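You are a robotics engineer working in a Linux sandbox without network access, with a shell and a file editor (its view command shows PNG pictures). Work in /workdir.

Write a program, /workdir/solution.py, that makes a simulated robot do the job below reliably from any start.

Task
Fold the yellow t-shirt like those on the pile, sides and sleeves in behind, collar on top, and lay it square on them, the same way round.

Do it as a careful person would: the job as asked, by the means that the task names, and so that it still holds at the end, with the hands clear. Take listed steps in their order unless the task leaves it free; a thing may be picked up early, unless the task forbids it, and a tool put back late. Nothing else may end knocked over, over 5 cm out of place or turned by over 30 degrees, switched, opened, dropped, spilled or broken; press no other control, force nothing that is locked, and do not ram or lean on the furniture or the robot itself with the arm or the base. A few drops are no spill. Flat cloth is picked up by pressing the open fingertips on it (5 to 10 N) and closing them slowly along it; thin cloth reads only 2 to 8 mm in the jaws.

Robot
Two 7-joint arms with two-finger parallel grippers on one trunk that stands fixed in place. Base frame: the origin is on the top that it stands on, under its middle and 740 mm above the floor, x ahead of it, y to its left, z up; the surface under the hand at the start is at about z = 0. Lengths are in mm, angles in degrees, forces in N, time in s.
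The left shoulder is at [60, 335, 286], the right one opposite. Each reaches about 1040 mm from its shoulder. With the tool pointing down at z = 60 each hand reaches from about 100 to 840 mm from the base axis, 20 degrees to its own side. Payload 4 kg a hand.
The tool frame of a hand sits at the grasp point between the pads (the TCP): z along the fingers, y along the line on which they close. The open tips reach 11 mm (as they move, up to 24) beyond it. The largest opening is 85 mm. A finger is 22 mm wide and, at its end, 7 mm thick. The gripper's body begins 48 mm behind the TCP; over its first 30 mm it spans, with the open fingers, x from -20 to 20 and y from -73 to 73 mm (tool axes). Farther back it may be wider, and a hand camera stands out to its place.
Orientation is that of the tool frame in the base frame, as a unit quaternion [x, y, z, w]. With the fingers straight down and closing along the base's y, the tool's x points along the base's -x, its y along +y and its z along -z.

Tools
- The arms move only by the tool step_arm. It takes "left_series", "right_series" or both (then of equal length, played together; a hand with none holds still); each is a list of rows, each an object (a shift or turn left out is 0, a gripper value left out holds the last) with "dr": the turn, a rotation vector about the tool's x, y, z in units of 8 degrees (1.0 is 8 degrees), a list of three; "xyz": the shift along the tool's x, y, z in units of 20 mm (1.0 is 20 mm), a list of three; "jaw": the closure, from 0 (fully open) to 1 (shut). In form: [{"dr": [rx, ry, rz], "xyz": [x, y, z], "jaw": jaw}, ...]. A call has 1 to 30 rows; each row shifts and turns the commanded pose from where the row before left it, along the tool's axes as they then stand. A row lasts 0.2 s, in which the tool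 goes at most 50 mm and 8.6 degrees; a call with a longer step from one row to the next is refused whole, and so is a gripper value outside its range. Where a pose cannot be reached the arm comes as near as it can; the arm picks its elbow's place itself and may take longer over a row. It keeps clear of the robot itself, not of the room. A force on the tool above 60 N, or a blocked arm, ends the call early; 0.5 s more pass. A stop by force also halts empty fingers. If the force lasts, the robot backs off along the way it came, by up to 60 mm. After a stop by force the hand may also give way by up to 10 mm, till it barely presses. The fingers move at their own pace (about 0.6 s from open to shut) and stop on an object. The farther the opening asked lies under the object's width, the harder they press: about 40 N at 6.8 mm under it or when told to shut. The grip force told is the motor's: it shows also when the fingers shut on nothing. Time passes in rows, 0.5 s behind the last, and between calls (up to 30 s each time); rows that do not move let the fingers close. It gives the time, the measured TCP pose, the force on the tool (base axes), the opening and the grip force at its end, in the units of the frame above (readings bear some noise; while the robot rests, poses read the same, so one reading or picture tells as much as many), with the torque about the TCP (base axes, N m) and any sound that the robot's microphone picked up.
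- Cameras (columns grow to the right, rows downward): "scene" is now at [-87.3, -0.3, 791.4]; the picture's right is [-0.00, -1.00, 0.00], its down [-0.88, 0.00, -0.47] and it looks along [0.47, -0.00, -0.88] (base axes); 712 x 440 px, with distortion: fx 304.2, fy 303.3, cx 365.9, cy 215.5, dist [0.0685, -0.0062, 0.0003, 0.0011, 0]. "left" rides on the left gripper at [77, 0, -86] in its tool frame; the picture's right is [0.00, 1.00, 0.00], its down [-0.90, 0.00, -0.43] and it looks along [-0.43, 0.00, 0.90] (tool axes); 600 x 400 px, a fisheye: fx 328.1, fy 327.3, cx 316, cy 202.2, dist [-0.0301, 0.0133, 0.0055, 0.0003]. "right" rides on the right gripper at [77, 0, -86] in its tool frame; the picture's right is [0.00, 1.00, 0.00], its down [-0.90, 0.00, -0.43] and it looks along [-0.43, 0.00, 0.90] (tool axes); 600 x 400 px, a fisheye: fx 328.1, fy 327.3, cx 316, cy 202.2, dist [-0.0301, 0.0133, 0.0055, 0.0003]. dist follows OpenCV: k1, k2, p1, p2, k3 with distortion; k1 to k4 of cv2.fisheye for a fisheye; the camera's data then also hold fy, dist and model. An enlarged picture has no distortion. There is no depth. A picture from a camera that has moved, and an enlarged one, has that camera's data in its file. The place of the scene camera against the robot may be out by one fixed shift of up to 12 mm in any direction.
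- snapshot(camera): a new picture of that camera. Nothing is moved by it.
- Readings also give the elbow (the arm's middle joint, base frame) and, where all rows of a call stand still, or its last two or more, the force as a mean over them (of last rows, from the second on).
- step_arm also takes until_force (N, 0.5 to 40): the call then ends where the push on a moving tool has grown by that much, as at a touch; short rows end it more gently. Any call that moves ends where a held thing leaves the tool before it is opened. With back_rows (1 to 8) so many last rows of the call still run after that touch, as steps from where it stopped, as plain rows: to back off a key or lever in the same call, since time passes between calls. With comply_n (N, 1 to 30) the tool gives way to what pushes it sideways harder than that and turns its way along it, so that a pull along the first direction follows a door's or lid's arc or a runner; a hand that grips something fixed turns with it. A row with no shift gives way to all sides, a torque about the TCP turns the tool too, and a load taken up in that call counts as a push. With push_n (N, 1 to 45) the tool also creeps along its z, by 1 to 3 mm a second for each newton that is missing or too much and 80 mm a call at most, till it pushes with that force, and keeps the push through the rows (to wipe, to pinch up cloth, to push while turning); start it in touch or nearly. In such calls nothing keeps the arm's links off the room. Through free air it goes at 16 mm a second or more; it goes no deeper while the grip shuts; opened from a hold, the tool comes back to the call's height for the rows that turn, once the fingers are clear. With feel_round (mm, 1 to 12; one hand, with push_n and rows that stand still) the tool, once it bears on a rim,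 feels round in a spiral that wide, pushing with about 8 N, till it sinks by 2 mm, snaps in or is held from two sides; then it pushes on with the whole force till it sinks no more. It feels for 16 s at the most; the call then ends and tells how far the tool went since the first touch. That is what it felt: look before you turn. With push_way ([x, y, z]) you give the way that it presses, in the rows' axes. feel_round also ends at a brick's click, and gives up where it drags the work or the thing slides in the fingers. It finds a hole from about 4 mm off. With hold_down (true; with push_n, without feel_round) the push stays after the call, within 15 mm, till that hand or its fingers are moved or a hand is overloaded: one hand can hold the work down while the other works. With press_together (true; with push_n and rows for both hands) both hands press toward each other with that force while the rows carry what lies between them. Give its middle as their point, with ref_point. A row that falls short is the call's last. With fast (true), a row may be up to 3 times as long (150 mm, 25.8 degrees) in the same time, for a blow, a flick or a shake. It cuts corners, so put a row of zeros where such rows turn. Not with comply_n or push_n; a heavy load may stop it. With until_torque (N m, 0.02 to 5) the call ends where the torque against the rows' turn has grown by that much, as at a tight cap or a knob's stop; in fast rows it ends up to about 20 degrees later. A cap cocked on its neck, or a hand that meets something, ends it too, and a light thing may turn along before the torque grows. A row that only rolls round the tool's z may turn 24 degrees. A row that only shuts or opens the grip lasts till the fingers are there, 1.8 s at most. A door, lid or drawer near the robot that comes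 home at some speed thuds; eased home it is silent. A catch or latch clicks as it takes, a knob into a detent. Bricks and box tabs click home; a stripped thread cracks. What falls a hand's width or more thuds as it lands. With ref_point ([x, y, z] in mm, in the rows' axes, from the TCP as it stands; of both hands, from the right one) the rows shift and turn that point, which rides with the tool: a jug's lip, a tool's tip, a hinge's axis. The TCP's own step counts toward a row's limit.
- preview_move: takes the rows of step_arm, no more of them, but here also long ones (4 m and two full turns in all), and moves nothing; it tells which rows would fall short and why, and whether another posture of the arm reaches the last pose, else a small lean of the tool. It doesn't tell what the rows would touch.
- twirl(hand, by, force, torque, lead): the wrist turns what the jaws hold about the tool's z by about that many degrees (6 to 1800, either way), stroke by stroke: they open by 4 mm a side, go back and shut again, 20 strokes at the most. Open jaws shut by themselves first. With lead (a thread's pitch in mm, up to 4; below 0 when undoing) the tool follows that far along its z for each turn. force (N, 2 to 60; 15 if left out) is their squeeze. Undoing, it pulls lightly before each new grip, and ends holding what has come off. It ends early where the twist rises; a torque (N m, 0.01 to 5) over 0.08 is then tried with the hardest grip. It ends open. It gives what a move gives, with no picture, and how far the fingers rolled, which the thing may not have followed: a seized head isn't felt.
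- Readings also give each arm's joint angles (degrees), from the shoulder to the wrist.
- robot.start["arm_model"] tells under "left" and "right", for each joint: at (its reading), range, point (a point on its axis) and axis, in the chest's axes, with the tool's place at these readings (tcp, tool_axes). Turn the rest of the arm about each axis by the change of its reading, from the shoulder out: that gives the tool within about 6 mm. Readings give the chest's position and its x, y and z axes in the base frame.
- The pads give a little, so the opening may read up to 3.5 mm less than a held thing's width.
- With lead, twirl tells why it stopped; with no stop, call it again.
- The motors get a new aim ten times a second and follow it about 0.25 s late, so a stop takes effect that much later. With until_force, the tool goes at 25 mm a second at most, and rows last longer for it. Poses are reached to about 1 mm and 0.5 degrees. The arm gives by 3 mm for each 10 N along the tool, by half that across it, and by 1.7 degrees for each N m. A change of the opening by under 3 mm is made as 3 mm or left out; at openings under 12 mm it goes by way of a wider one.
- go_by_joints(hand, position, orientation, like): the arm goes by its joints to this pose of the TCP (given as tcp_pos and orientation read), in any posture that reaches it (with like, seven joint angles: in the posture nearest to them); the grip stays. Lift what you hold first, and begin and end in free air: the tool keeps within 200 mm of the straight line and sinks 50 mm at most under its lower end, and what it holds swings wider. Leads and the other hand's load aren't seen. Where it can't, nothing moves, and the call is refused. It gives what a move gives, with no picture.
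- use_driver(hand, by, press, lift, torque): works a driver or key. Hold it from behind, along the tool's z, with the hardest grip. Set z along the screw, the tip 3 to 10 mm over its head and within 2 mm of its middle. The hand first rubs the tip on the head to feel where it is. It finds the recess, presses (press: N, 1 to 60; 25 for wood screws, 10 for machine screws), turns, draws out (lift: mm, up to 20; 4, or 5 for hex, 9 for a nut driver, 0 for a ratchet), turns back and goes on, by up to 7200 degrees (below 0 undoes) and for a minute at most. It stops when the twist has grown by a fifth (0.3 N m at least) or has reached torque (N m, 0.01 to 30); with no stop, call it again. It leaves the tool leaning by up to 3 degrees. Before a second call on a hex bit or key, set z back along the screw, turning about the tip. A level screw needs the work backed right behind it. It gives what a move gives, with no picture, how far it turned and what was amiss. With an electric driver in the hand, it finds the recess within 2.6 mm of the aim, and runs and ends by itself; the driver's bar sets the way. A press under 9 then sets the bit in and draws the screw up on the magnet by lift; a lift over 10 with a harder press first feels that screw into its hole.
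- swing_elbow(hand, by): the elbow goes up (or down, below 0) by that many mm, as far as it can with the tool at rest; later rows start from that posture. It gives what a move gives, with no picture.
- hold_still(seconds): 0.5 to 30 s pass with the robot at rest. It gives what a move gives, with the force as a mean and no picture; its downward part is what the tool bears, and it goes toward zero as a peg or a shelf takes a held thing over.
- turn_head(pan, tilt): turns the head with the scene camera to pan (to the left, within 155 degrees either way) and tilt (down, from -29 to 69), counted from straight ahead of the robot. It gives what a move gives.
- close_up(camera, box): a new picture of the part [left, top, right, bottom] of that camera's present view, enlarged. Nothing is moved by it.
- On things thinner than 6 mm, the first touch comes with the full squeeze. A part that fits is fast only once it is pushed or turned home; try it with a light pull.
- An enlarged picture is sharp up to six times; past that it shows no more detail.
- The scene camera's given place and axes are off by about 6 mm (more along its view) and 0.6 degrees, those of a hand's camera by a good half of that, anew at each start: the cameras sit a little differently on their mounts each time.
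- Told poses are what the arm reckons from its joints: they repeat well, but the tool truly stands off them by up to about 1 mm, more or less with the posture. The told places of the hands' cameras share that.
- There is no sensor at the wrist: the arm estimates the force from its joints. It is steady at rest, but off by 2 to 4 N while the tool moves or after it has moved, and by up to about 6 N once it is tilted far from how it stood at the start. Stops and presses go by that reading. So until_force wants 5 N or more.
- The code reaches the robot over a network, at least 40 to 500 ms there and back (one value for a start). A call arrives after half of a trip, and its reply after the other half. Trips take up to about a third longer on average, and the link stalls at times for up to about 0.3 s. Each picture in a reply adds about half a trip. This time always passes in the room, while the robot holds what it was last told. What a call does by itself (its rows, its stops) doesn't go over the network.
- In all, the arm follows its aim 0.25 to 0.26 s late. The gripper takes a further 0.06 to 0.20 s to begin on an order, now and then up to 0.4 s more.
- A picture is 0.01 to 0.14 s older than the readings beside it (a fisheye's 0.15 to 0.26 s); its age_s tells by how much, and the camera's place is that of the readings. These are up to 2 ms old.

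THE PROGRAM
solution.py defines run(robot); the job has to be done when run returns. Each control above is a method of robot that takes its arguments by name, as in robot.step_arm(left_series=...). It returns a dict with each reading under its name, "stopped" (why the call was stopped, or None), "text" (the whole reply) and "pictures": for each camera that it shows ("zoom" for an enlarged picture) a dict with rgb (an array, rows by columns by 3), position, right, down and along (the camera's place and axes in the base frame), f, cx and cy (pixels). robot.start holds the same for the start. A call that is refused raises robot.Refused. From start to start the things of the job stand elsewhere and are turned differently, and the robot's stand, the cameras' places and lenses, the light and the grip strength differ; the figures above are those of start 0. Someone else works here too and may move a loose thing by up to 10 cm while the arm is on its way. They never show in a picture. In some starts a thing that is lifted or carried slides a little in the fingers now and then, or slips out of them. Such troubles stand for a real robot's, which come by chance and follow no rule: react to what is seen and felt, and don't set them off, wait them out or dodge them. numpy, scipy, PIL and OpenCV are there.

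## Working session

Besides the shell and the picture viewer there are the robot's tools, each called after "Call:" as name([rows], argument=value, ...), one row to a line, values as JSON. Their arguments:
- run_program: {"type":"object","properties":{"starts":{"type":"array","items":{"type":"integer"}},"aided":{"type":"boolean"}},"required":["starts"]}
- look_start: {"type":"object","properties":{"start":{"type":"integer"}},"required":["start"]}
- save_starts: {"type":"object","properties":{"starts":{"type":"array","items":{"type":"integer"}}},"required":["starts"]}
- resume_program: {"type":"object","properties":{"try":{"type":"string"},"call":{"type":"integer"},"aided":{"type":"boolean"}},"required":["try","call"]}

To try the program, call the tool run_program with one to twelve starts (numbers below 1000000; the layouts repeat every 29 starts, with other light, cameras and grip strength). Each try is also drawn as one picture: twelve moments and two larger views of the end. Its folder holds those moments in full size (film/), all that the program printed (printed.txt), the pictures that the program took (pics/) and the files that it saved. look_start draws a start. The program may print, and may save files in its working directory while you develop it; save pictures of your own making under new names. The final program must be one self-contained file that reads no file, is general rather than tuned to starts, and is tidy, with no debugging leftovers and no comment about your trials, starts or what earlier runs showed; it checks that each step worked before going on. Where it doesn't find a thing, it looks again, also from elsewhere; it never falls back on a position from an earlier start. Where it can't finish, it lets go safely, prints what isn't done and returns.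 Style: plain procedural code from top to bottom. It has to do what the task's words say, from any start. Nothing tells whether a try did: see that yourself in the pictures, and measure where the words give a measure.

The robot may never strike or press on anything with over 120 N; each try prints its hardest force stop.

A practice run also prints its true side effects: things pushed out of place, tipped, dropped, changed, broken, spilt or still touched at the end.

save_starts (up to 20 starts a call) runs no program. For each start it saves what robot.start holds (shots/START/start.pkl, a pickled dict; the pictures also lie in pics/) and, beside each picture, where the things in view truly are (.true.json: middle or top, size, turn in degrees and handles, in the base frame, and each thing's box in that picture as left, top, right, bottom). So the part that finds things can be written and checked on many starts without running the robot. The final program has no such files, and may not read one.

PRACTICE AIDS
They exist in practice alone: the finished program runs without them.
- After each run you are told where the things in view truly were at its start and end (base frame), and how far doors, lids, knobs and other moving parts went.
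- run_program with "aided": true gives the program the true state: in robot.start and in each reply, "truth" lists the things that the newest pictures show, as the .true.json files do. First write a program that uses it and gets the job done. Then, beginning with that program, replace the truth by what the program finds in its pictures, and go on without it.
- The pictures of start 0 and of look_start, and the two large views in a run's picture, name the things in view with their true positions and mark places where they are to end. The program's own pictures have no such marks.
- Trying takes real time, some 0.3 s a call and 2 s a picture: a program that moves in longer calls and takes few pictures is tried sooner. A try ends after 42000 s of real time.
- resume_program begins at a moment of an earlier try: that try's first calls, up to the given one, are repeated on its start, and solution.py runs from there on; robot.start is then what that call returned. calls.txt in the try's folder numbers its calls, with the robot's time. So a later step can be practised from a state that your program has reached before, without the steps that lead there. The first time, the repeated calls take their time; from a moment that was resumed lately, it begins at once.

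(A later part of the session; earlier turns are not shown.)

View /workdir/v/a.jpg

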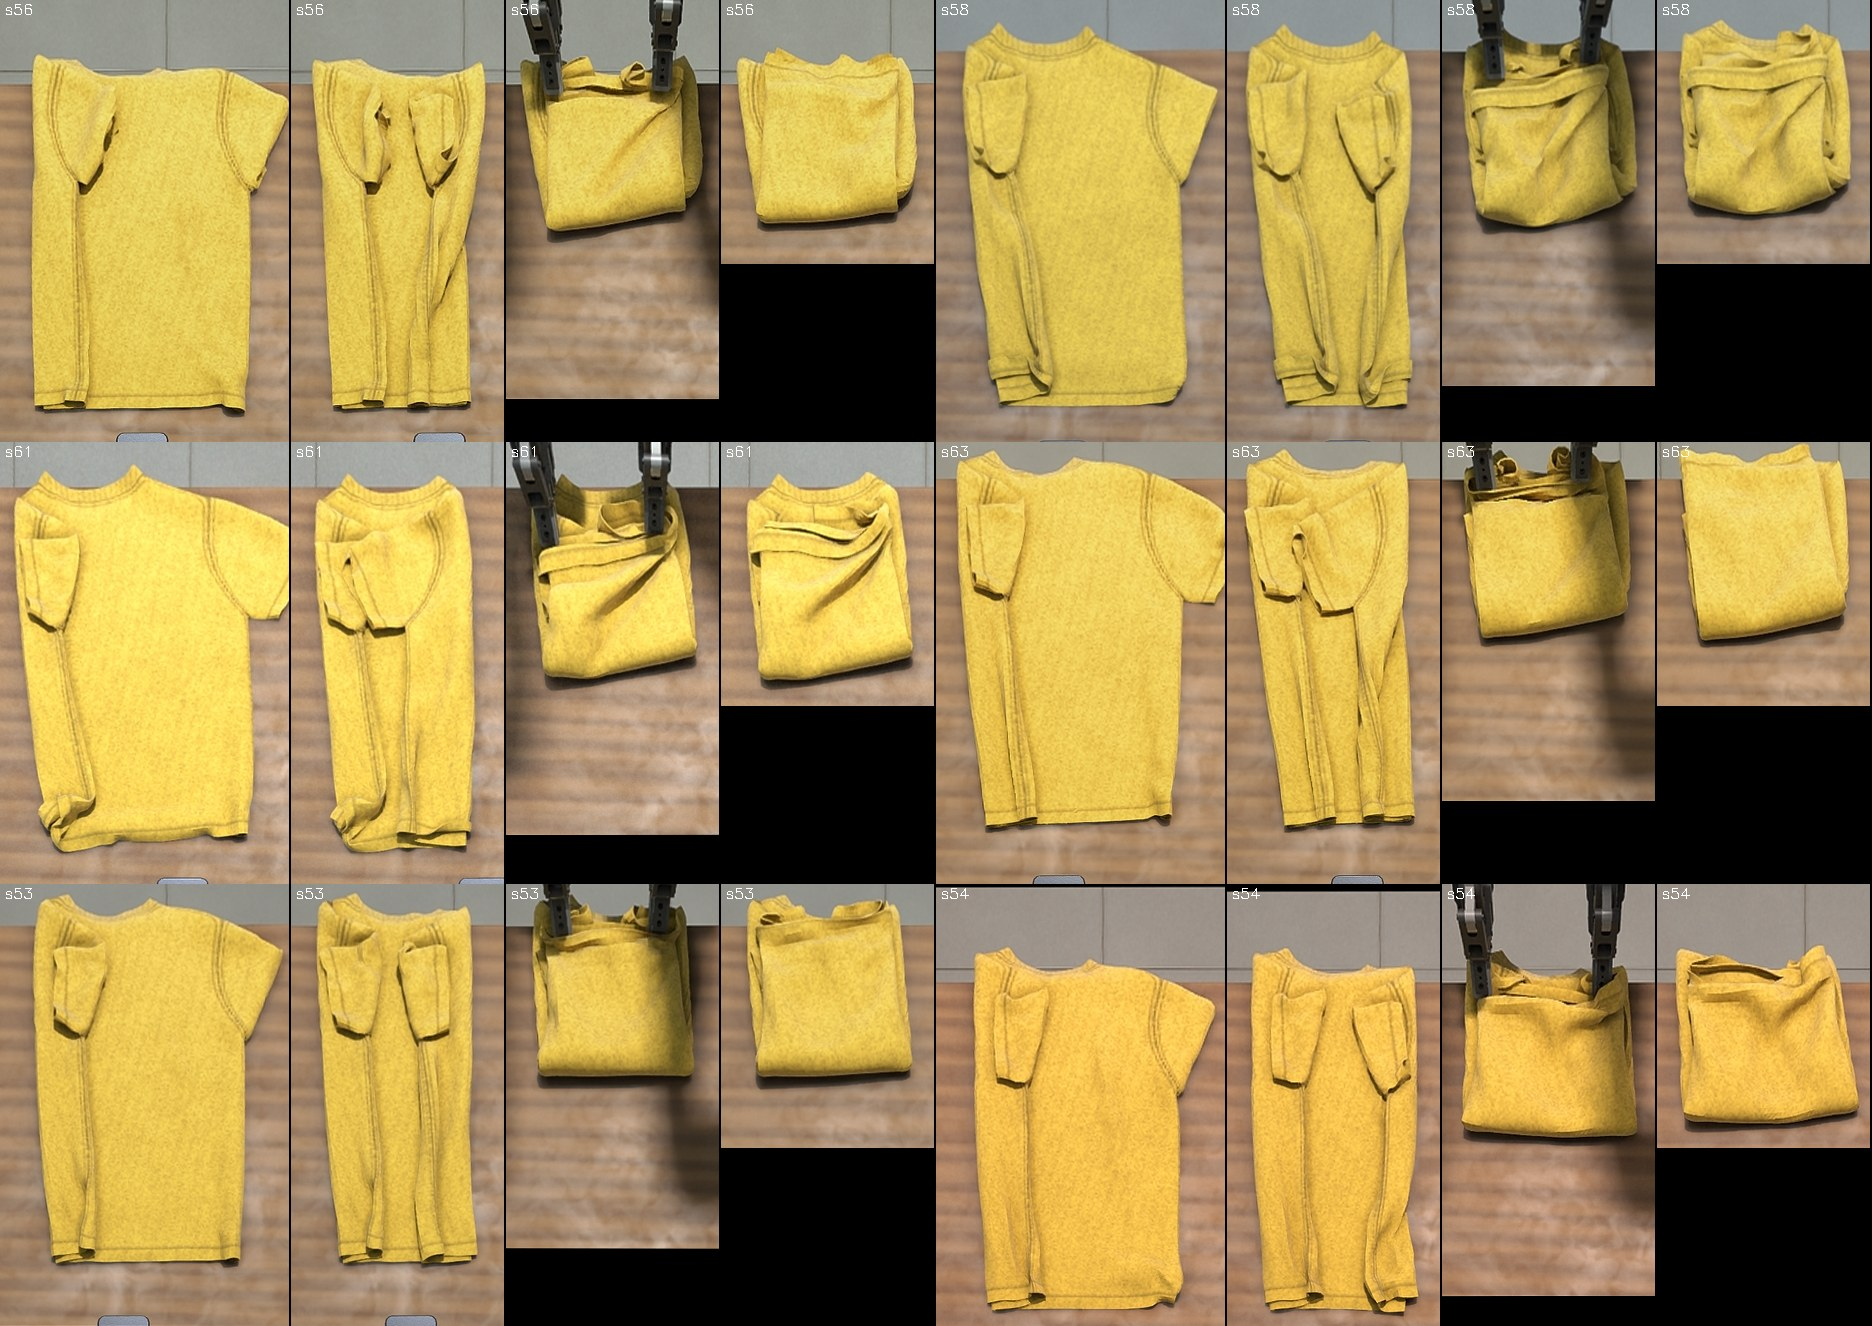

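```bash
cd /workdir; ls; cat mk.sh; cat motion.py
```

```text
base.py
base_009.py
base_old.py
cols.npy
crop.py
ends.py
exp.py
exp_009.py
exp_old.py
fake.py
fake2.py
fin.py
flats.pkl
folds.py
hang.py
last.py
lg.sh
mk.sh
mont.py
motion.py
old010
old011
old012
pics
prev.py
rowsof.py
runs
seq.py
shots
sight.py
solution.py
start0
starts.py
steps.py
t1.py
t10.py
t11.py
t12.py
t13.py
t14.py
t2.py
t3.py
t4.py
t5.py
t6.py
t7.py
t8.py
t9.py
tools.py
v
vis.py
# mk.sh: development build;  mk.sh final: without the lines marked #D
cat motion.py sight.py steps.py starts.py > solution.py
if [ "$1" = final ]; then grep -v '#D$' solution.py > s.tmp && mv s.tmp solution.py; fi
"""Folds the yellow t-shirt and lays it on the pile.

The shirt is spread out face down by holding it up by two corners, by better ones each time. Both sides are folded onto
its back and the hem onto the shoulders. Lifted by that bend and laid out on the pile, it comes to lie collar up.
Lengths are in mm and angles in degrees, in the robot's base frame.
"""
import time  #D
import cv2
import numpy as np
from scipy.spatial.transform import Rotation as Rot

S = {}  # The robot, its last reply, each hand's aim and what has been seen so far.
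HANDS = ('left', 'right')
SIDE = {'left': 1, 'right': -1}


class Trouble(Exception):
    """A step did not work."""


class Missed(Trouble):
    """The cloth was not picked up, so that the same step may be tried again."""


def log(*a):  #D
    with open('log.txt', 'a') as f, np.printoptions(precision=1, suppress=True, linewidth=200):  #D
        print(*a, file=f)  #D
def show(tag):  #D
    r = S['last']  #D
    log(f"[{tag}] t={r['t']} real={time.time()-S['t0']:.0f} stop={(r['stopped'] or '')[:60]}")  #D
    for h in HANDS:  #D
        log('    ', h, S[h].round().astype(int).tolist(), 'F', r[h + '_wrist_force'], 'gap', r[h + '_finger_gap'], 'elb', np.round(r[h + '_elbow']).astype(int).tolist(), 'J', np.round(r[h + '_joint angles']).astype(int).tolist())  #D
# ---------------------------------------------------------------- geometry

def norm(v):
    return np.linalg.norm(v, axis=-1)


def unit(v):
    v = np.asarray(v, float)
    return v / np.maximum(norm(v), 1e-9)[..., None]


def wrap(angle):
    return (angle + 180) % 360 - 180


def bearing(v):
    return np.degrees(np.arctan2(v[1], v[0]))


def heading(angle):
    return np.stack([np.cos(np.radians(angle)), np.sin(np.radians(angle))], -1)


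def left_of(v):
    return np.array([-v[1], v[0]])


# ---------------------------------------------------------------- the arms
# An aim is [x, y, z, yaw, lean_x, lean_y]: yaw is the bearing of the hand camera's side, the lean swings the tips that way.

UP = np.array([0, 0, 1, 0, 0, 0.0])
SHOULDER = {h: np.array([60, 335 * SIDE[h], 286.0]) for h in HANDS}
UPPER_ARM, FOREARM, HAND, TIP = 421.0, 314.0, 310.0, 24.0
# Balls (x, y, z, radius) in the tool's axes that enclose fingers, knuckles, palm, camera and wrist.
HAND_BALLS = np.array([[0, 18, 0, 22], [0, -18, 0, 22], [0, 46, -62, 24], [0, -46, -62, 24], [0, 0, -110, 45],
                       [68, 0, -90, 28], [0, 0, -170, 46], [0, 0, -240, 48], [0, 0, -HAND, 54.0]])
RADII = np.r_[HAND_BALLS[:, 3], [50] * 4]
# The robot's mast and arm bases: (x, y, radius).
POSTS = np.array([[0, 0, 55], [60, 335, 60], [60, -335, 60.0]])


def rotation(aims):
    a = np.radians(aims)
    zero = 0 * a[..., 0]
    lean = Rot.from_rotvec(np.stack([a[..., 5], -a[..., 4], zero], -1))
    return lean * Rot.from_rotvec(np.stack([zero, zero, a[..., 3] + np.pi], -1)) * Rot.from_quat([0, 1, 0, 0])


def tool_axis(aims):
    tilt = np.radians(norm(aims[..., 4:]))[..., None]
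    return np.concatenate([unit(aims[..., 4:]) * np.sin(tilt), -np.cos(tilt)], -1)


def tips(a):
    return a[:3] + TIP * tool_axis(a)


def tip_reach(gap):
    """How far the fingertips reach beyond the TCP at this opening."""
    return TIP - 57.15 * (1 - np.sqrt(1 - (gap / 114.3 - 0.0924) ** 2))


def arm(hand, aims):
    """Tool axis, wrist and elbow (held high), the last two counted from the shoulder."""
    axis = tool_axis(aims)
    wrist = aims[:, :3] - HAND * axis - SHOULDER[hand]
    d, way = norm(wrist)[:, None], unit(wrist)
    along = np.clip((UPPER_ARM ** 2 - FOREARM ** 2 + d ** 2) / (2 * d), -UPPER_ARM, UPPER_ARM)
    return axis, wrist, way * along + unit([0, 0, 1.0] - way * way[:, 2:]) * np.sqrt(UPPER_ARM ** 2 - along ** 2)


def strain(hand, aims):
    """By how much each aim lies outside what the arm reaches with ease."""
    axis, wrist, elbow = arm(hand, aims)
    bend = np.degrees(np.arccos(np.clip(np.sum((wrist - elbow) * axis, axis=1) / FOREARM, -1, 1)))
    d = norm(wrist)
    ahead = np.clip(-SIDE[hand] * wrist[:, 1] - 215, 65, 110)
    over = [272 - d, d - 690, 4 * (bend - 105), ahead - wrist[:, 0], (wrist[:, 1] - 5) * (hand == 'left')]
    return np.maximum(0, over).sum(0)


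def balls(hand, aims):
    """The middles of the balls that enclose hand and forearm at each aim."""
    c = aims[:, None, :3] + HAND_BALLS[:, :3] @ rotation(aims).as_matrix().transpose(0, 2, 1)
    _, wrist, elbow = arm(hand, aims)
    return np.concatenate([c, c[:, -1:] + (elbow - wrist)[:, None] * np.linspace(.25, 1, 4)[:, None]], 1)


def room(a, b):
    """Free space between two arms' balls."""
    return (norm(a[..., :, None, :] - b[..., None, :, :]) - RADII[:, None] - RADII).min((-1, -2))


def post_room(c):
    """Free space between a hand's balls and the robot's mast and arm bases."""
    return (norm(c[:, :9, None, :2] - POSTS[:, :2]) - RADII[:9, None] - POSTS[:, 2]).min((1, 2))


def path_room(paths):
    """The least free space between the arms along these rows of aims."""
    return room(*(balls(h, np.array(paths.get(h, [S[h]]))) for h in HANDS)).min()


def aim(hand, point, yaw, lean=(0, 0)):
    """The aim with the fingertips at this point that leans as nearly as asked as the arm's reach allows."""
    g = np.arange(-70, 71, 2.0)
    extra = np.stack(np.meshgrid(g, g), -1).reshape(-1, 2)
    aims = np.tile(np.array([*point, yaw, *lean], float), (len(extra), 1))
    aims[:, 4:] += extra
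    aims[:, :3] -= TIP * tool_axis(aims)
    return aims[np.argmin(norm(extra) + 2 * strain(hand, aims))]


def course(hands, place, stages):
    """Goals for place(hand, stage) = (fingertips, yaw, lean); the hands lean apart where they would come too close."""
    goals = {h: [] for h in hands}
    for stage in stages:
        wish = {h: place(h, stage) for h in hands}
        middle = np.mean([w[0][:2] for w in wish.values()], 0)
        for apart in range(0, 31, 3):
            aims = {h: aim(h, p, yaw, lean + apart * unit(middle - p[:2])) for h, (p, yaw, lean) in wish.items()}
            if len(aims) == 1 or path_room({h: [a] for h, a in aims.items()}) > 20:
                break
        for h in hands:
            goals[h].append(aims[h])
    return goals


def rows_needed(a, b, step):
    turns = rotation(np.linspace(a, b, 9))
    turn = 8 * np.degrees((turns[:-1].inv() * turns[1:]).magnitude().max())
    return int(np.ceil(max(1, norm(b[:3] - a[:3]) / step, turn / 8.2)))


def line(goals, step=48.0):
    """Rows of aims that lead each hand through its goals."""
    rows = {h: [S[h]] for h in goals}
    for stage in zip(*goals.values()):
        n = max(rows_needed(rows[h][-1], goal, step) for h, goal in zip(goals, stage))
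        for h, goal in zip(goals, stage):
            rows[h] += list(np.linspace(rows[h][-1], goal, n + 1)[1:])
    return {h: r[1:] for h, r in rows.items()}


def plan_pinch(grips, slack):
    """For grips[hand] = (spot, bearing across the jaws' line, turn that follows): the hands' aims and how awkward they are."""
    options = []
    for h in HANDS:
        spot, across, then = grips[h]
        grid = np.meshgrid(np.arange(-3, 4), np.linspace(-slack, slack, 9), np.arange(-45, 46, 5.0))
        half_turns, off, lean = (g.ravel() for g in grid)
        yaw, middle = across + 180 * half_turns + off, -40 * SIDE[h]
        aims = np.column_stack([np.tile([*spot, 25], (len(yaw), 1)), yaw, heading(across + off) * lean[:, None]])
        cost = abs(off) + 0.5 * abs(lean) + 0.025 * lean ** 2 + 0.12 * abs(yaw - S[h][3])
        cost += 2 * strain(h, aims) + 2 * strain(h, aims + 80 * UP)
        cost += 3 * np.maximum(0, np.maximum(abs(yaw - middle), abs(yaw + then - middle)) - 135)
        cost += 0.25 * np.maximum(0, SIDE[h] * (yaw + then)) + 4 * np.maximum(0, 10 - post_room(balls(h, aims)))
        best = np.argsort(cost)[:250]
        options.append((aims[best], cost[best]))
    (left, left_cost), (right, right_cost) = options
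    crowding = np.maximum(0, 25 - room(balls('left', left)[:, None], balls('right', right)[None]))
    cost = left_cost[:, None] + right_cost + 6 * crowding
    i, j = np.unravel_index(np.argmin(cost), cost.shape)
    return {'left': left[i], 'right': right[j]}, cost[i, j]


def call(name, **arguments):
    try:
        S['last'] = getattr(S['robot'], name)(**arguments)
    except S['robot'].Refused as refusal:
        raise Trouble(f'{name} was refused: {refusal}')
    return S['last']


def pose(hand):
    return np.array(S['last'][hand + '_tcp_pos'], float), Rot.from_quat(S['last'][hand + '_orientation'])


def holds(hand):
    return 1.0 < S['last'][hand + '_finger_gap'] < 25


def sync(hand):
    """Takes the hand's measured pose as its aim."""
    p, r = pose(hand)
    z = r.apply([0, 0, 1.0])
    lean = unit(z[:2]) * np.degrees(np.arccos(np.clip(-z[2], -1, 1)))
    yaw = bearing((Rot.from_rotvec(np.radians([lean[1], -lean[0], 0])).inv() * r).apply([1.0, 0, 0]))
    was = S[hand][3] if hand in S else 0
    S[hand] = np.array([*p, wrap(yaw - was) + was, *lean])


def play(paths, gaps, strict=True):
    """Runs rows of aims; gaps gives the jaws' opening from a row on."""
    if path_room(paths) < 10: log('  TIGHT', round(path_room(paths)))  #D
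    for h in paths:  #D
        if strain(h, np.array(paths[h])).max() > 15: log('  STRAIN', h, strain(h, np.array(paths[h])).max().round())  #D
        if post_room(balls(h, np.array(paths[h]))).min() < 0: log('  POST', h, post_room(balls(h, np.array(paths[h]))).min().round())  #D
    for first in range(0, len(next(iter(paths.values()))), 30):
        series = {}
        for h in paths:
            rows = series[h + '_series'] = []
            for k, a in enumerate(paths[h][first:first + 30], first):
                back = rotation(S[h]).inv()
                rows.append({'xyz': (back.apply(a[:3] - S[h][:3]) / 20).tolist(),
                             'dr': (np.degrees((back * rotation(a)).as_rotvec()) / 8).tolist()})
                if k in gaps:
                    rows[-1]['jaw'] = float(np.clip(1 - gaps[k] / 85, 0, 1))
                S[h] = a.copy()
        stopped = call('step_arm', **series)['stopped']
        short = max(norm(pose(h)[0] - S[h][:3]) for h in paths)
        askew = max(np.degrees((pose(h)[1].inv() * rotation(S[h])).magnitude()) for h in paths)
        if stopped or short > 8 or askew > 4:
            log('  OFF', round(short), round(askew), stopped, S['last']['text'][:400].replace('\n', ' | '))  #D
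            for h in paths:
                sync(h)
            if strict and (stopped or short > 25):
                raise Trouble(stopped or 'a hand fell short of its aim')
            if stopped:
                return


def move(goals, gap=None, step=48.0, strict=True):
    play(line(goals, step), {} if gap is None else {0: gap}, strict)


def travel(goals, gap):
    """Both hands go together where they stay clear of each other, else one after the other."""
    paths = line({h: [a] for h, a in goals.items()})
    if path_room(paths) < 10:
        first = max(HANDS, key=lambda h: min(path_room({h: paths[h]}), path_room({**paths, h: [goals[h]]})))
        move({first: [goals[first]]}, gap)
    move({h: [a] for h, a in goals.items()}, gap)


def raise_elbow(hand):
    low = arm(hand, S[hand][None])[2][0, 2] + SHOULDER[hand][2] - S['last'][hand + '_elbow'][2]
    if low > 18:
        log('  elbow', hand, S['last'][hand + '_elbow'], round(low))  #D
        try:
            call('swing_elbow', hand=hand, by=float(low))
        except Trouble:
            sync(hand)


def park(hands):
    """Takes the empty hands out of the scene camera's view, the freer one first, each arm in its usual posture."""
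    goals = {h: aim(h, [470, 270 if h == 'left' else -400, 236], 0) for h in hands}
    for h in sorted(hands, key=lambda h: (S[h][2] < 120, -path_room(line({h: [goals[h]]})))):
        if S[h][2] < 120:
            log('  RAISE', h)  #D
            move({h: [aim(h, [*tips(S[h])[:2], 140], S[h][3], S[h][4:] / 2)]}, 50, strict=False)
        try:
            call('go_by_joints', hand=h, position=goals[h][:3].tolist(), orientation=rotation(goals[h]).as_quat().tolist(),
                 like=[5, 10, 0, 105, 0, 60, 0])
            if S['last']['stopped'] or norm(pose(h)[0] - goals[h][:3]) > 5: log('  PARK OFF', h, S['last']['text'][:300])  #D
            S[h] = goals[h]
            sync(h)
        except Trouble:
            log('  PARK REFUSED', h)  #D
            move({h: [aim(h, [max(S[h][0], 430), S[h][1], 180], S[h][3]), goals[h]]}, strict=False)
            raise_elbow(h)
```

```bash
cd /workdir; cat sight.py
```

```text
# ---------------------------------------------------------------- reading the pictures

X1, Y1 = 700, 650  # The far left corner of the views from above.
PILE_TOP = 40.0
# The flat shirt's body and the left armhole's seam on its back, as (to the left, along from the hem); its whole length.
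BODY = np.array([[157, 0], [160, 246], [144, 389], [69, 423], [-69, 423], [-144, 389], [-160, 246], [-157, 0]])
SEAM = np.array([[148, 272], [135, 297], [126, 325], [124, 345], [127, 367], [134, 390]])
LENGTH = 434


def project(p, P):
    """Pixels at which the picture p shows the points P."""
    d = np.asarray(P, float) - p['position']
    z = np.maximum(d @ p['along'], 1e-3)
    x, y, k = d @ p['right'] / z, d @ p['down'] / z, p.get('dist')
    if p.get('model') == 'fisheye':
        r = np.maximum(np.hypot(x, y), 1e-9)
        t = np.arctan(r)
        s = t * (1 + k[0] * t ** 2 + k[1] * t ** 4 + k[2] * t ** 6 + k[3] * t ** 8) / r
        x, y = x * s, y * s
    elif k is not None:
        r2 = np.minimum(x * x + y * y, 4)
        s = 1 + k[0] * r2 + k[1] * r2 ** 2 + k[4] * r2 ** 3
        x, y = x * s + 2 * k[2] * x * y + k[3] * (r2 + 2 * x * x), y * s + k[2] * (r2 + 2 * y * y) + 2 * k[3] * x * y
    return np.stack([p['cx'] + p['f'] * x, p['cy'] + p.get('fy', p['f']) * y], -1)


def colours(p, X, Y, Z):
    uv = project(p, np.stack(np.broadcast_arrays(X, Y, Z), -1)).astype(np.float32)
    return cv2.remap(p['rgb'], uv[..., 0], uv[..., 1], cv2.INTER_LINEAR)


def top_view(p, z=4.0):
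    """The level z as seen from straight above, a pixel to the millimetre."""
    return colours(p, X1 - np.arange(750.)[:, None], Y1 - np.arange(1300.), z)


def is_yellow(rgb):
    hue, sat, val = cv2.cvtColor(cv2.GaussianBlur(rgb, (0, 0), 1.0), cv2.COLOR_RGB2HSV).astype(int).transpose(2, 0, 1)
    return (hue >= 20) & (hue <= 36) & (sat > np.where((val > 225) & (hue > 22), 80, 140)) & (val > 40)


def chroma(rgb):
    """Red and blue against green, which shadows leave as they are."""
    c = np.log(cv2.GaussianBlur(rgb, (0, 0), 1.5) + np.float32(8))
    return c[..., ::2] - c[..., 1:2]


def largest(mask, narrowest=5):
    mask = cv2.morphologyEx(mask.astype(np.uint8), cv2.MORPH_OPEN, np.ones((narrowest, narrowest), np.uint8))
    n, labels, stats, _ = cv2.connectedComponentsWithStats(mask)
    return (labels == 1 + np.argmax(stats[1:, 4])).astype(np.uint8) if n > 1 else mask


def contours(mask):
    return cv2.findContours(mask, cv2.RETR_EXTERNAL, cv2.CHAIN_APPROX_NONE)[0]


def filled(mask):
    return cv2.drawContours(np.zeros_like(mask), contours(mask), -1, 1, -1)


def points(mask):
    return [X1, Y1] - np.argwhere(mask).astype(float)


def farthest(pts, way):
    s = pts @ unit(way)
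    return pts[s > s.max() - 2].mean(0)


def frame(pts, axis, span):
    """Measures a shape that lies roughly along axis, by the first span mm of its sides."""
    for _ in range(3):
        u, v = pts @ left_of(axis), pts @ axis
        rows = v.min() + np.linspace(min(28, 0.2 * np.ptp(v)), min(span, 0.93 * np.ptp(v)), 24)
        sides = np.array([np.percentile(u[abs(v - r) < 3], [0.5, 99.5]) for r in rows])
        middle = sides.mean(1)
        slope = np.median((middle[12:] - middle[:12]) / (rows[12:] - rows[:12]))
        centre, width = np.median(middle), np.median(np.diff(sides))
        near = np.median([v[abs(u - centre - c * width) < 3].min() for c in np.linspace(-.35, .35, 9)])
        origin = near * axis + centre * left_of(axis)
        axis = unit(axis + slope * left_of(axis))
    return {'origin': origin, 'axis': axis, 'width': width, 'length': np.percentile(v, 99.9) - near}


def local(f, pts):
    """(to the left, along) in a measured shape's own axes."""
    return (pts - f['origin']) @ np.array([left_of(f['axis']), f['axis']]).T


def world(f, uv):
    return f['origin'] + np.asarray(uv, float) @ np.array([left_of(f['axis']), f['axis']])


def border(uv, axis, at, half=10):
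    """Where a shape begins and ends along one of its own axes, in a band at this place on the other."""
    band = uv[abs(uv[:, 1 - axis] - at) <= half, axis]
    if len(band) < 100:
        raise Trouble('the shirt has not the shape that it should have')
    return np.percentile(band, [0.7, 99.3])


def table_edge(p):
    """x of the table's far edge."""
    view = top_view(p, 0)[:X1 - 330, Y1 - 250:Y1 + 180]
    rows = np.nanmedian(np.where(is_yellow(view)[..., None], np.nan, chroma(view)), axis=1)
    return X1 - 4 - np.nanargmax(norm(rows[8:] - rows[:-8]))


def pile_colour(view):
    """Where the view shows the colour of the largest patch on the table that is neither wood, grey nor yellow."""
    c = chroma(view)
    free = (filled(largest(is_yellow(view))) == 0) & ~is_yellow(view) & (view.max(2) > 45) & (norm(c) > 0.3)
    free[:int(X1 - S['edge'] - 10)] = free[X1 - 120:] = False
    if not S['pile sizes'] and free.sum() > 20000:
        wood = np.median(c[free], 0)
        patch = largest(free & (norm(c - wood) > 0.3), 25)
        if patch.sum() > 15000:
            S['colours'] = wood, np.median(c[patch > 0], 0)
    wood, top = S.get('colours', np.zeros((2, 2)))
    return free & (norm(c - top) < 0.5 * norm(top - wood))


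def find_pile(p):
    """The pile's top shirt, measured from its blunt folded end toward its collar."""
    pts = points(filled(largest(pile_colour(top_view(p, PILE_TOP - 4)), 7)))
    if len(pts) < 15000:
        return None
    _, sides, angle = cv2.minAreaRect(pts.astype(np.float32))
    axis = heading(angle + 90 * np.argmax(sides))
    s = pts @ axis
    ends = np.sum(s < s.min() + 14), np.sum(s > s.max() - 14)
    pile = frame(pts, axis if ends[0] > ends[1] else -axis, 175)
    whole = len(pts) > 0.85 * pile['width'] * pile['length'] and max(ends) > 1.2 * min(ends)
    return pile if whole else None


def over_pile(pts):
    u, v = local(S['pile'], pts).T
    return (abs(u) < S['pile']['width'] / 2 + 8) & (v > -8) & (v < S['pile']['length'] + 15)


def see_shirt(p, z):
    view = top_view(p, z)
    mask = filled(largest(is_yellow(view)))
    return {'view': view, 'mask': mask, 'points': points(mask)}


def face_up(shirt):
    """Whether the blue of the print on the shirt's front shows."""
    c = chroma(shirt['view'])
    hull = cv2.fillConvexPoly(np.zeros_like(shirt['mask']), cv2.convexHull(cv2.findNonZero(shirt['mask'])), 1)
    return np.sum(points(hull & (c[..., 1] > c[..., 0] + 0.2))[:, 0] < S['edge'] - 5) > 500


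def straight_edges(mask):
    """The long straight runs of the outline, each with the shape on its left."""
    outline = [X1, Y1] - max(contours(mask), key=len)[:, 0, ::-1].astype(float)
    n, runs = len(outline), []
    free = np.ones(n, bool)
    while len(runs) < 5:
        found = []
        for i in range(0, n, 8):
            for j in ((i + 70) % n, (i + 130) % n):
                if free[i] and free[j]:
                    on = np.roll((abs((outline - outline[i]) @ left_of(unit(outline[j] - outline[i]))) < 6) & free, -i)
                    found.append((i + np.arange(-np.argmin(on[::-1]), max(1, np.argmin(on)))) % n)
        run = max(found, key=lambda r: norm(outline[r[0]] - outline[r[-1]]), default=[0])
        if norm(outline[run[0]] - outline[run[-1]]) < 150:
            break
        free[run] = False
        runs.append(outline[run])
    return runs


def stitching(view, run):
    """How much darker, in per cent, a seam is that runs just inside this edge."""
    inside = cv2.blur(run, (1, 21))[:, None] + np.arange(7, 32)[:, None] * left_of(unit(run[-1] - run[0]))
    at = ([X1, Y1] - inside).astype(np.float32)
    across = cv2.remap(view[..., :2].sum(2, dtype=np.float32), at[..., 1], at[..., 0], cv2.INTER_LINEAR) + 1
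    parts = np.array([part.mean(0) / part.mean() for part in np.array_split(across, len(run) // 35)])
    return 100 * max(0, np.median((np.minimum(parts[:, :-10], parts[:, 10:]) - parts[:, 5:-5]).max(1)))


def find_hem(shirt, expected):
    """The hem's two ends, with the cloth on the left of the way from the first to the second."""
    runs = straight_edges(shirt['mask'])
    scores = [stitching(shirt['view'], r) + 5 * (expected is not None and norm(r.mean(0) - expected) < 80) for r in runs]
    log('  edges', [(r[0].tolist(), r[-1].tolist(), round(float(s), 1)) for r, s in zip(runs, scores)])  #D
    if max(scores, default=0) < 5:
        return None
    run, pts = runs[np.argmax(scores)], shirt['points']
    way = unit(run[-1] - run[0])
    return [farthest(pts[norm(pts - end) < 75], sign * way - left_of(way)) for end, sign in ((run[0], -1), (run[-1], 1))]


def armholes(f):
    """How far the armholes' seams lie to the left of their place, how far each lies beyond it, and whether both show."""
    v, u = np.mgrid[230:440, -200:201]
    rgb = colours(S['picture'], *world(f, np.stack([u, v], -1)).transpose(2, 0, 1), 4)
    grey = np.log(cv2.GaussianBlur(rgb[..., :2].sum(2, dtype=np.float32), (0, 0), 2) + 1)
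    dark = np.minimum(cv2.morphologyEx(grey, cv2.MORPH_BLACKHAT, np.ones((1, 19), np.uint8)), 0.15)
    dark *= cv2.erode(is_yellow(rgb).astype(np.uint8), np.ones((5, 5), np.uint8))
    arc = cv2.polylines(np.zeros((120, 36), np.float32), [SEAM - [118, 271]], False, 1, 7)
    arc = (arc - arc.mean()) / arc.sum()
    scores = np.array([cv2.matchTemplate(dark[:, ::side][:, 290:382], arc, cv2.TM_CCORR)[:, ::side] for side in (1, -1)])
    column = np.argmax(scores.max(1).sum(0))
    log('  seams', column - 28, scores[..., column].argmax(1) - 41, (100 * scores[..., column].max(1)))  #D
    if scores[..., column].max(1).min() < 0.01:
        return 0, np.zeros(2), False
    return column - 28, scores[..., column].argmax(1) - 41, True


def lies_flat(shirt, hem, fussy):
    """The shirt's own axes and size if it lies spread out, face down, with its hem toward the robot.
    If fussy, both armholes must also lie their full way from the hem, so that none of it is rolled under."""
    if hem is None or face_up(shirt) or abs(wrap(bearing(hem[1] - hem[0]) + 90)) > 25:
        return None
    f = frame(shirt['points'], left_of(unit(hem[1] - hem[0])), 200)
    body = cv2.fillPoly(np.zeros_like(shirt['mask']), [([Y1, X1] - world(f, BODY)[:, ::-1]).astype(np.int32)], 1)
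    body[:int(X1 - S['edge'] + 5)] = 0
    uv = local(f, shirt['points'])
    sleeves = uv[(abs(uv[:, 0]) > f['width'] / 2 + 18) & (uv[:, 1] > 190)]
    log('  flat?', f, round((body & shirt['mask']).sum() / max(body.sum(), 1), 3), 'sleeves', uv[:, 0].max().round(), uv[:, 0].min().round(), sleeves[:, 1].min() if len(sleeves) else None)  #D
    whole = (body & shirt['mask']).sum() > 0.88 * body.sum() and 0.88 < f['width'] / (2 * BODY[0, 0]) < 1.08
    if not whole or len(np.unique(sleeves[:, 0] > 0)) < 2 or world(f, [0, 330])[0] > S['edge']:
        return None
    aside, along, seen = armholes(f)
    if fussy and (not seen or along.min() < -13):
        return None
    return {**f, 'collar aside': 1.3 * aside, 'length': LENGTH + along.mean()}


def register(p, spot, z, spread=40.0, reach=42):
    """By how much a hand's camera sees the cloth round this spot shifted against the last look, and how well the two agree."""
    def patch(picture, half):
        g = half - np.arange(2. * half)
        return colours(picture, spot[0] + g[:, None], spot[1] + g, z)

    half = int(2.25 * spread)
    near, g = patch(p, half), np.arange(-half, half)
    weight = np.exp(-(g[:, None] ** 2 + g ** 2) / (2 * spread ** 2))
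    weight *= cv2.erode((cv2.GaussianBlur(near, (0, 0), 1.5).max(2) > 60).astype(np.uint8), np.ones((7, 7), np.uint8))
    seen = (2.0 * is_yellow(near) - 1) * weight / max(weight.sum(), 1)
    wide = 2.0 * is_yellow(patch(S['picture'], half + reach)) - 1
    score = cv2.matchTemplate(wide.astype(np.float32), seen.astype(np.float32), cv2.TM_CCORR)
    g = np.arange(-reach, reach + 1)
    i, j = np.unravel_index(np.argmax(score - 2e-5 * (g[:, None] ** 2 + g ** 2)), score.shape)
    return np.array([g[i], g[j]], float), score[i, j]


def has_moved(p):
    """Whether this scene picture shows cloth where there was none at the last look."""
    before, now = top_view(S['picture']), top_view({**p, 'position': S['picture']['position']})
    was = cv2.dilate(is_yellow(before).astype(np.uint8), np.ones((17, 17), np.uint8))
    return largest(is_yellow(now) & (was == 0) & (before.max(2) > 0)).sum() > 600
```

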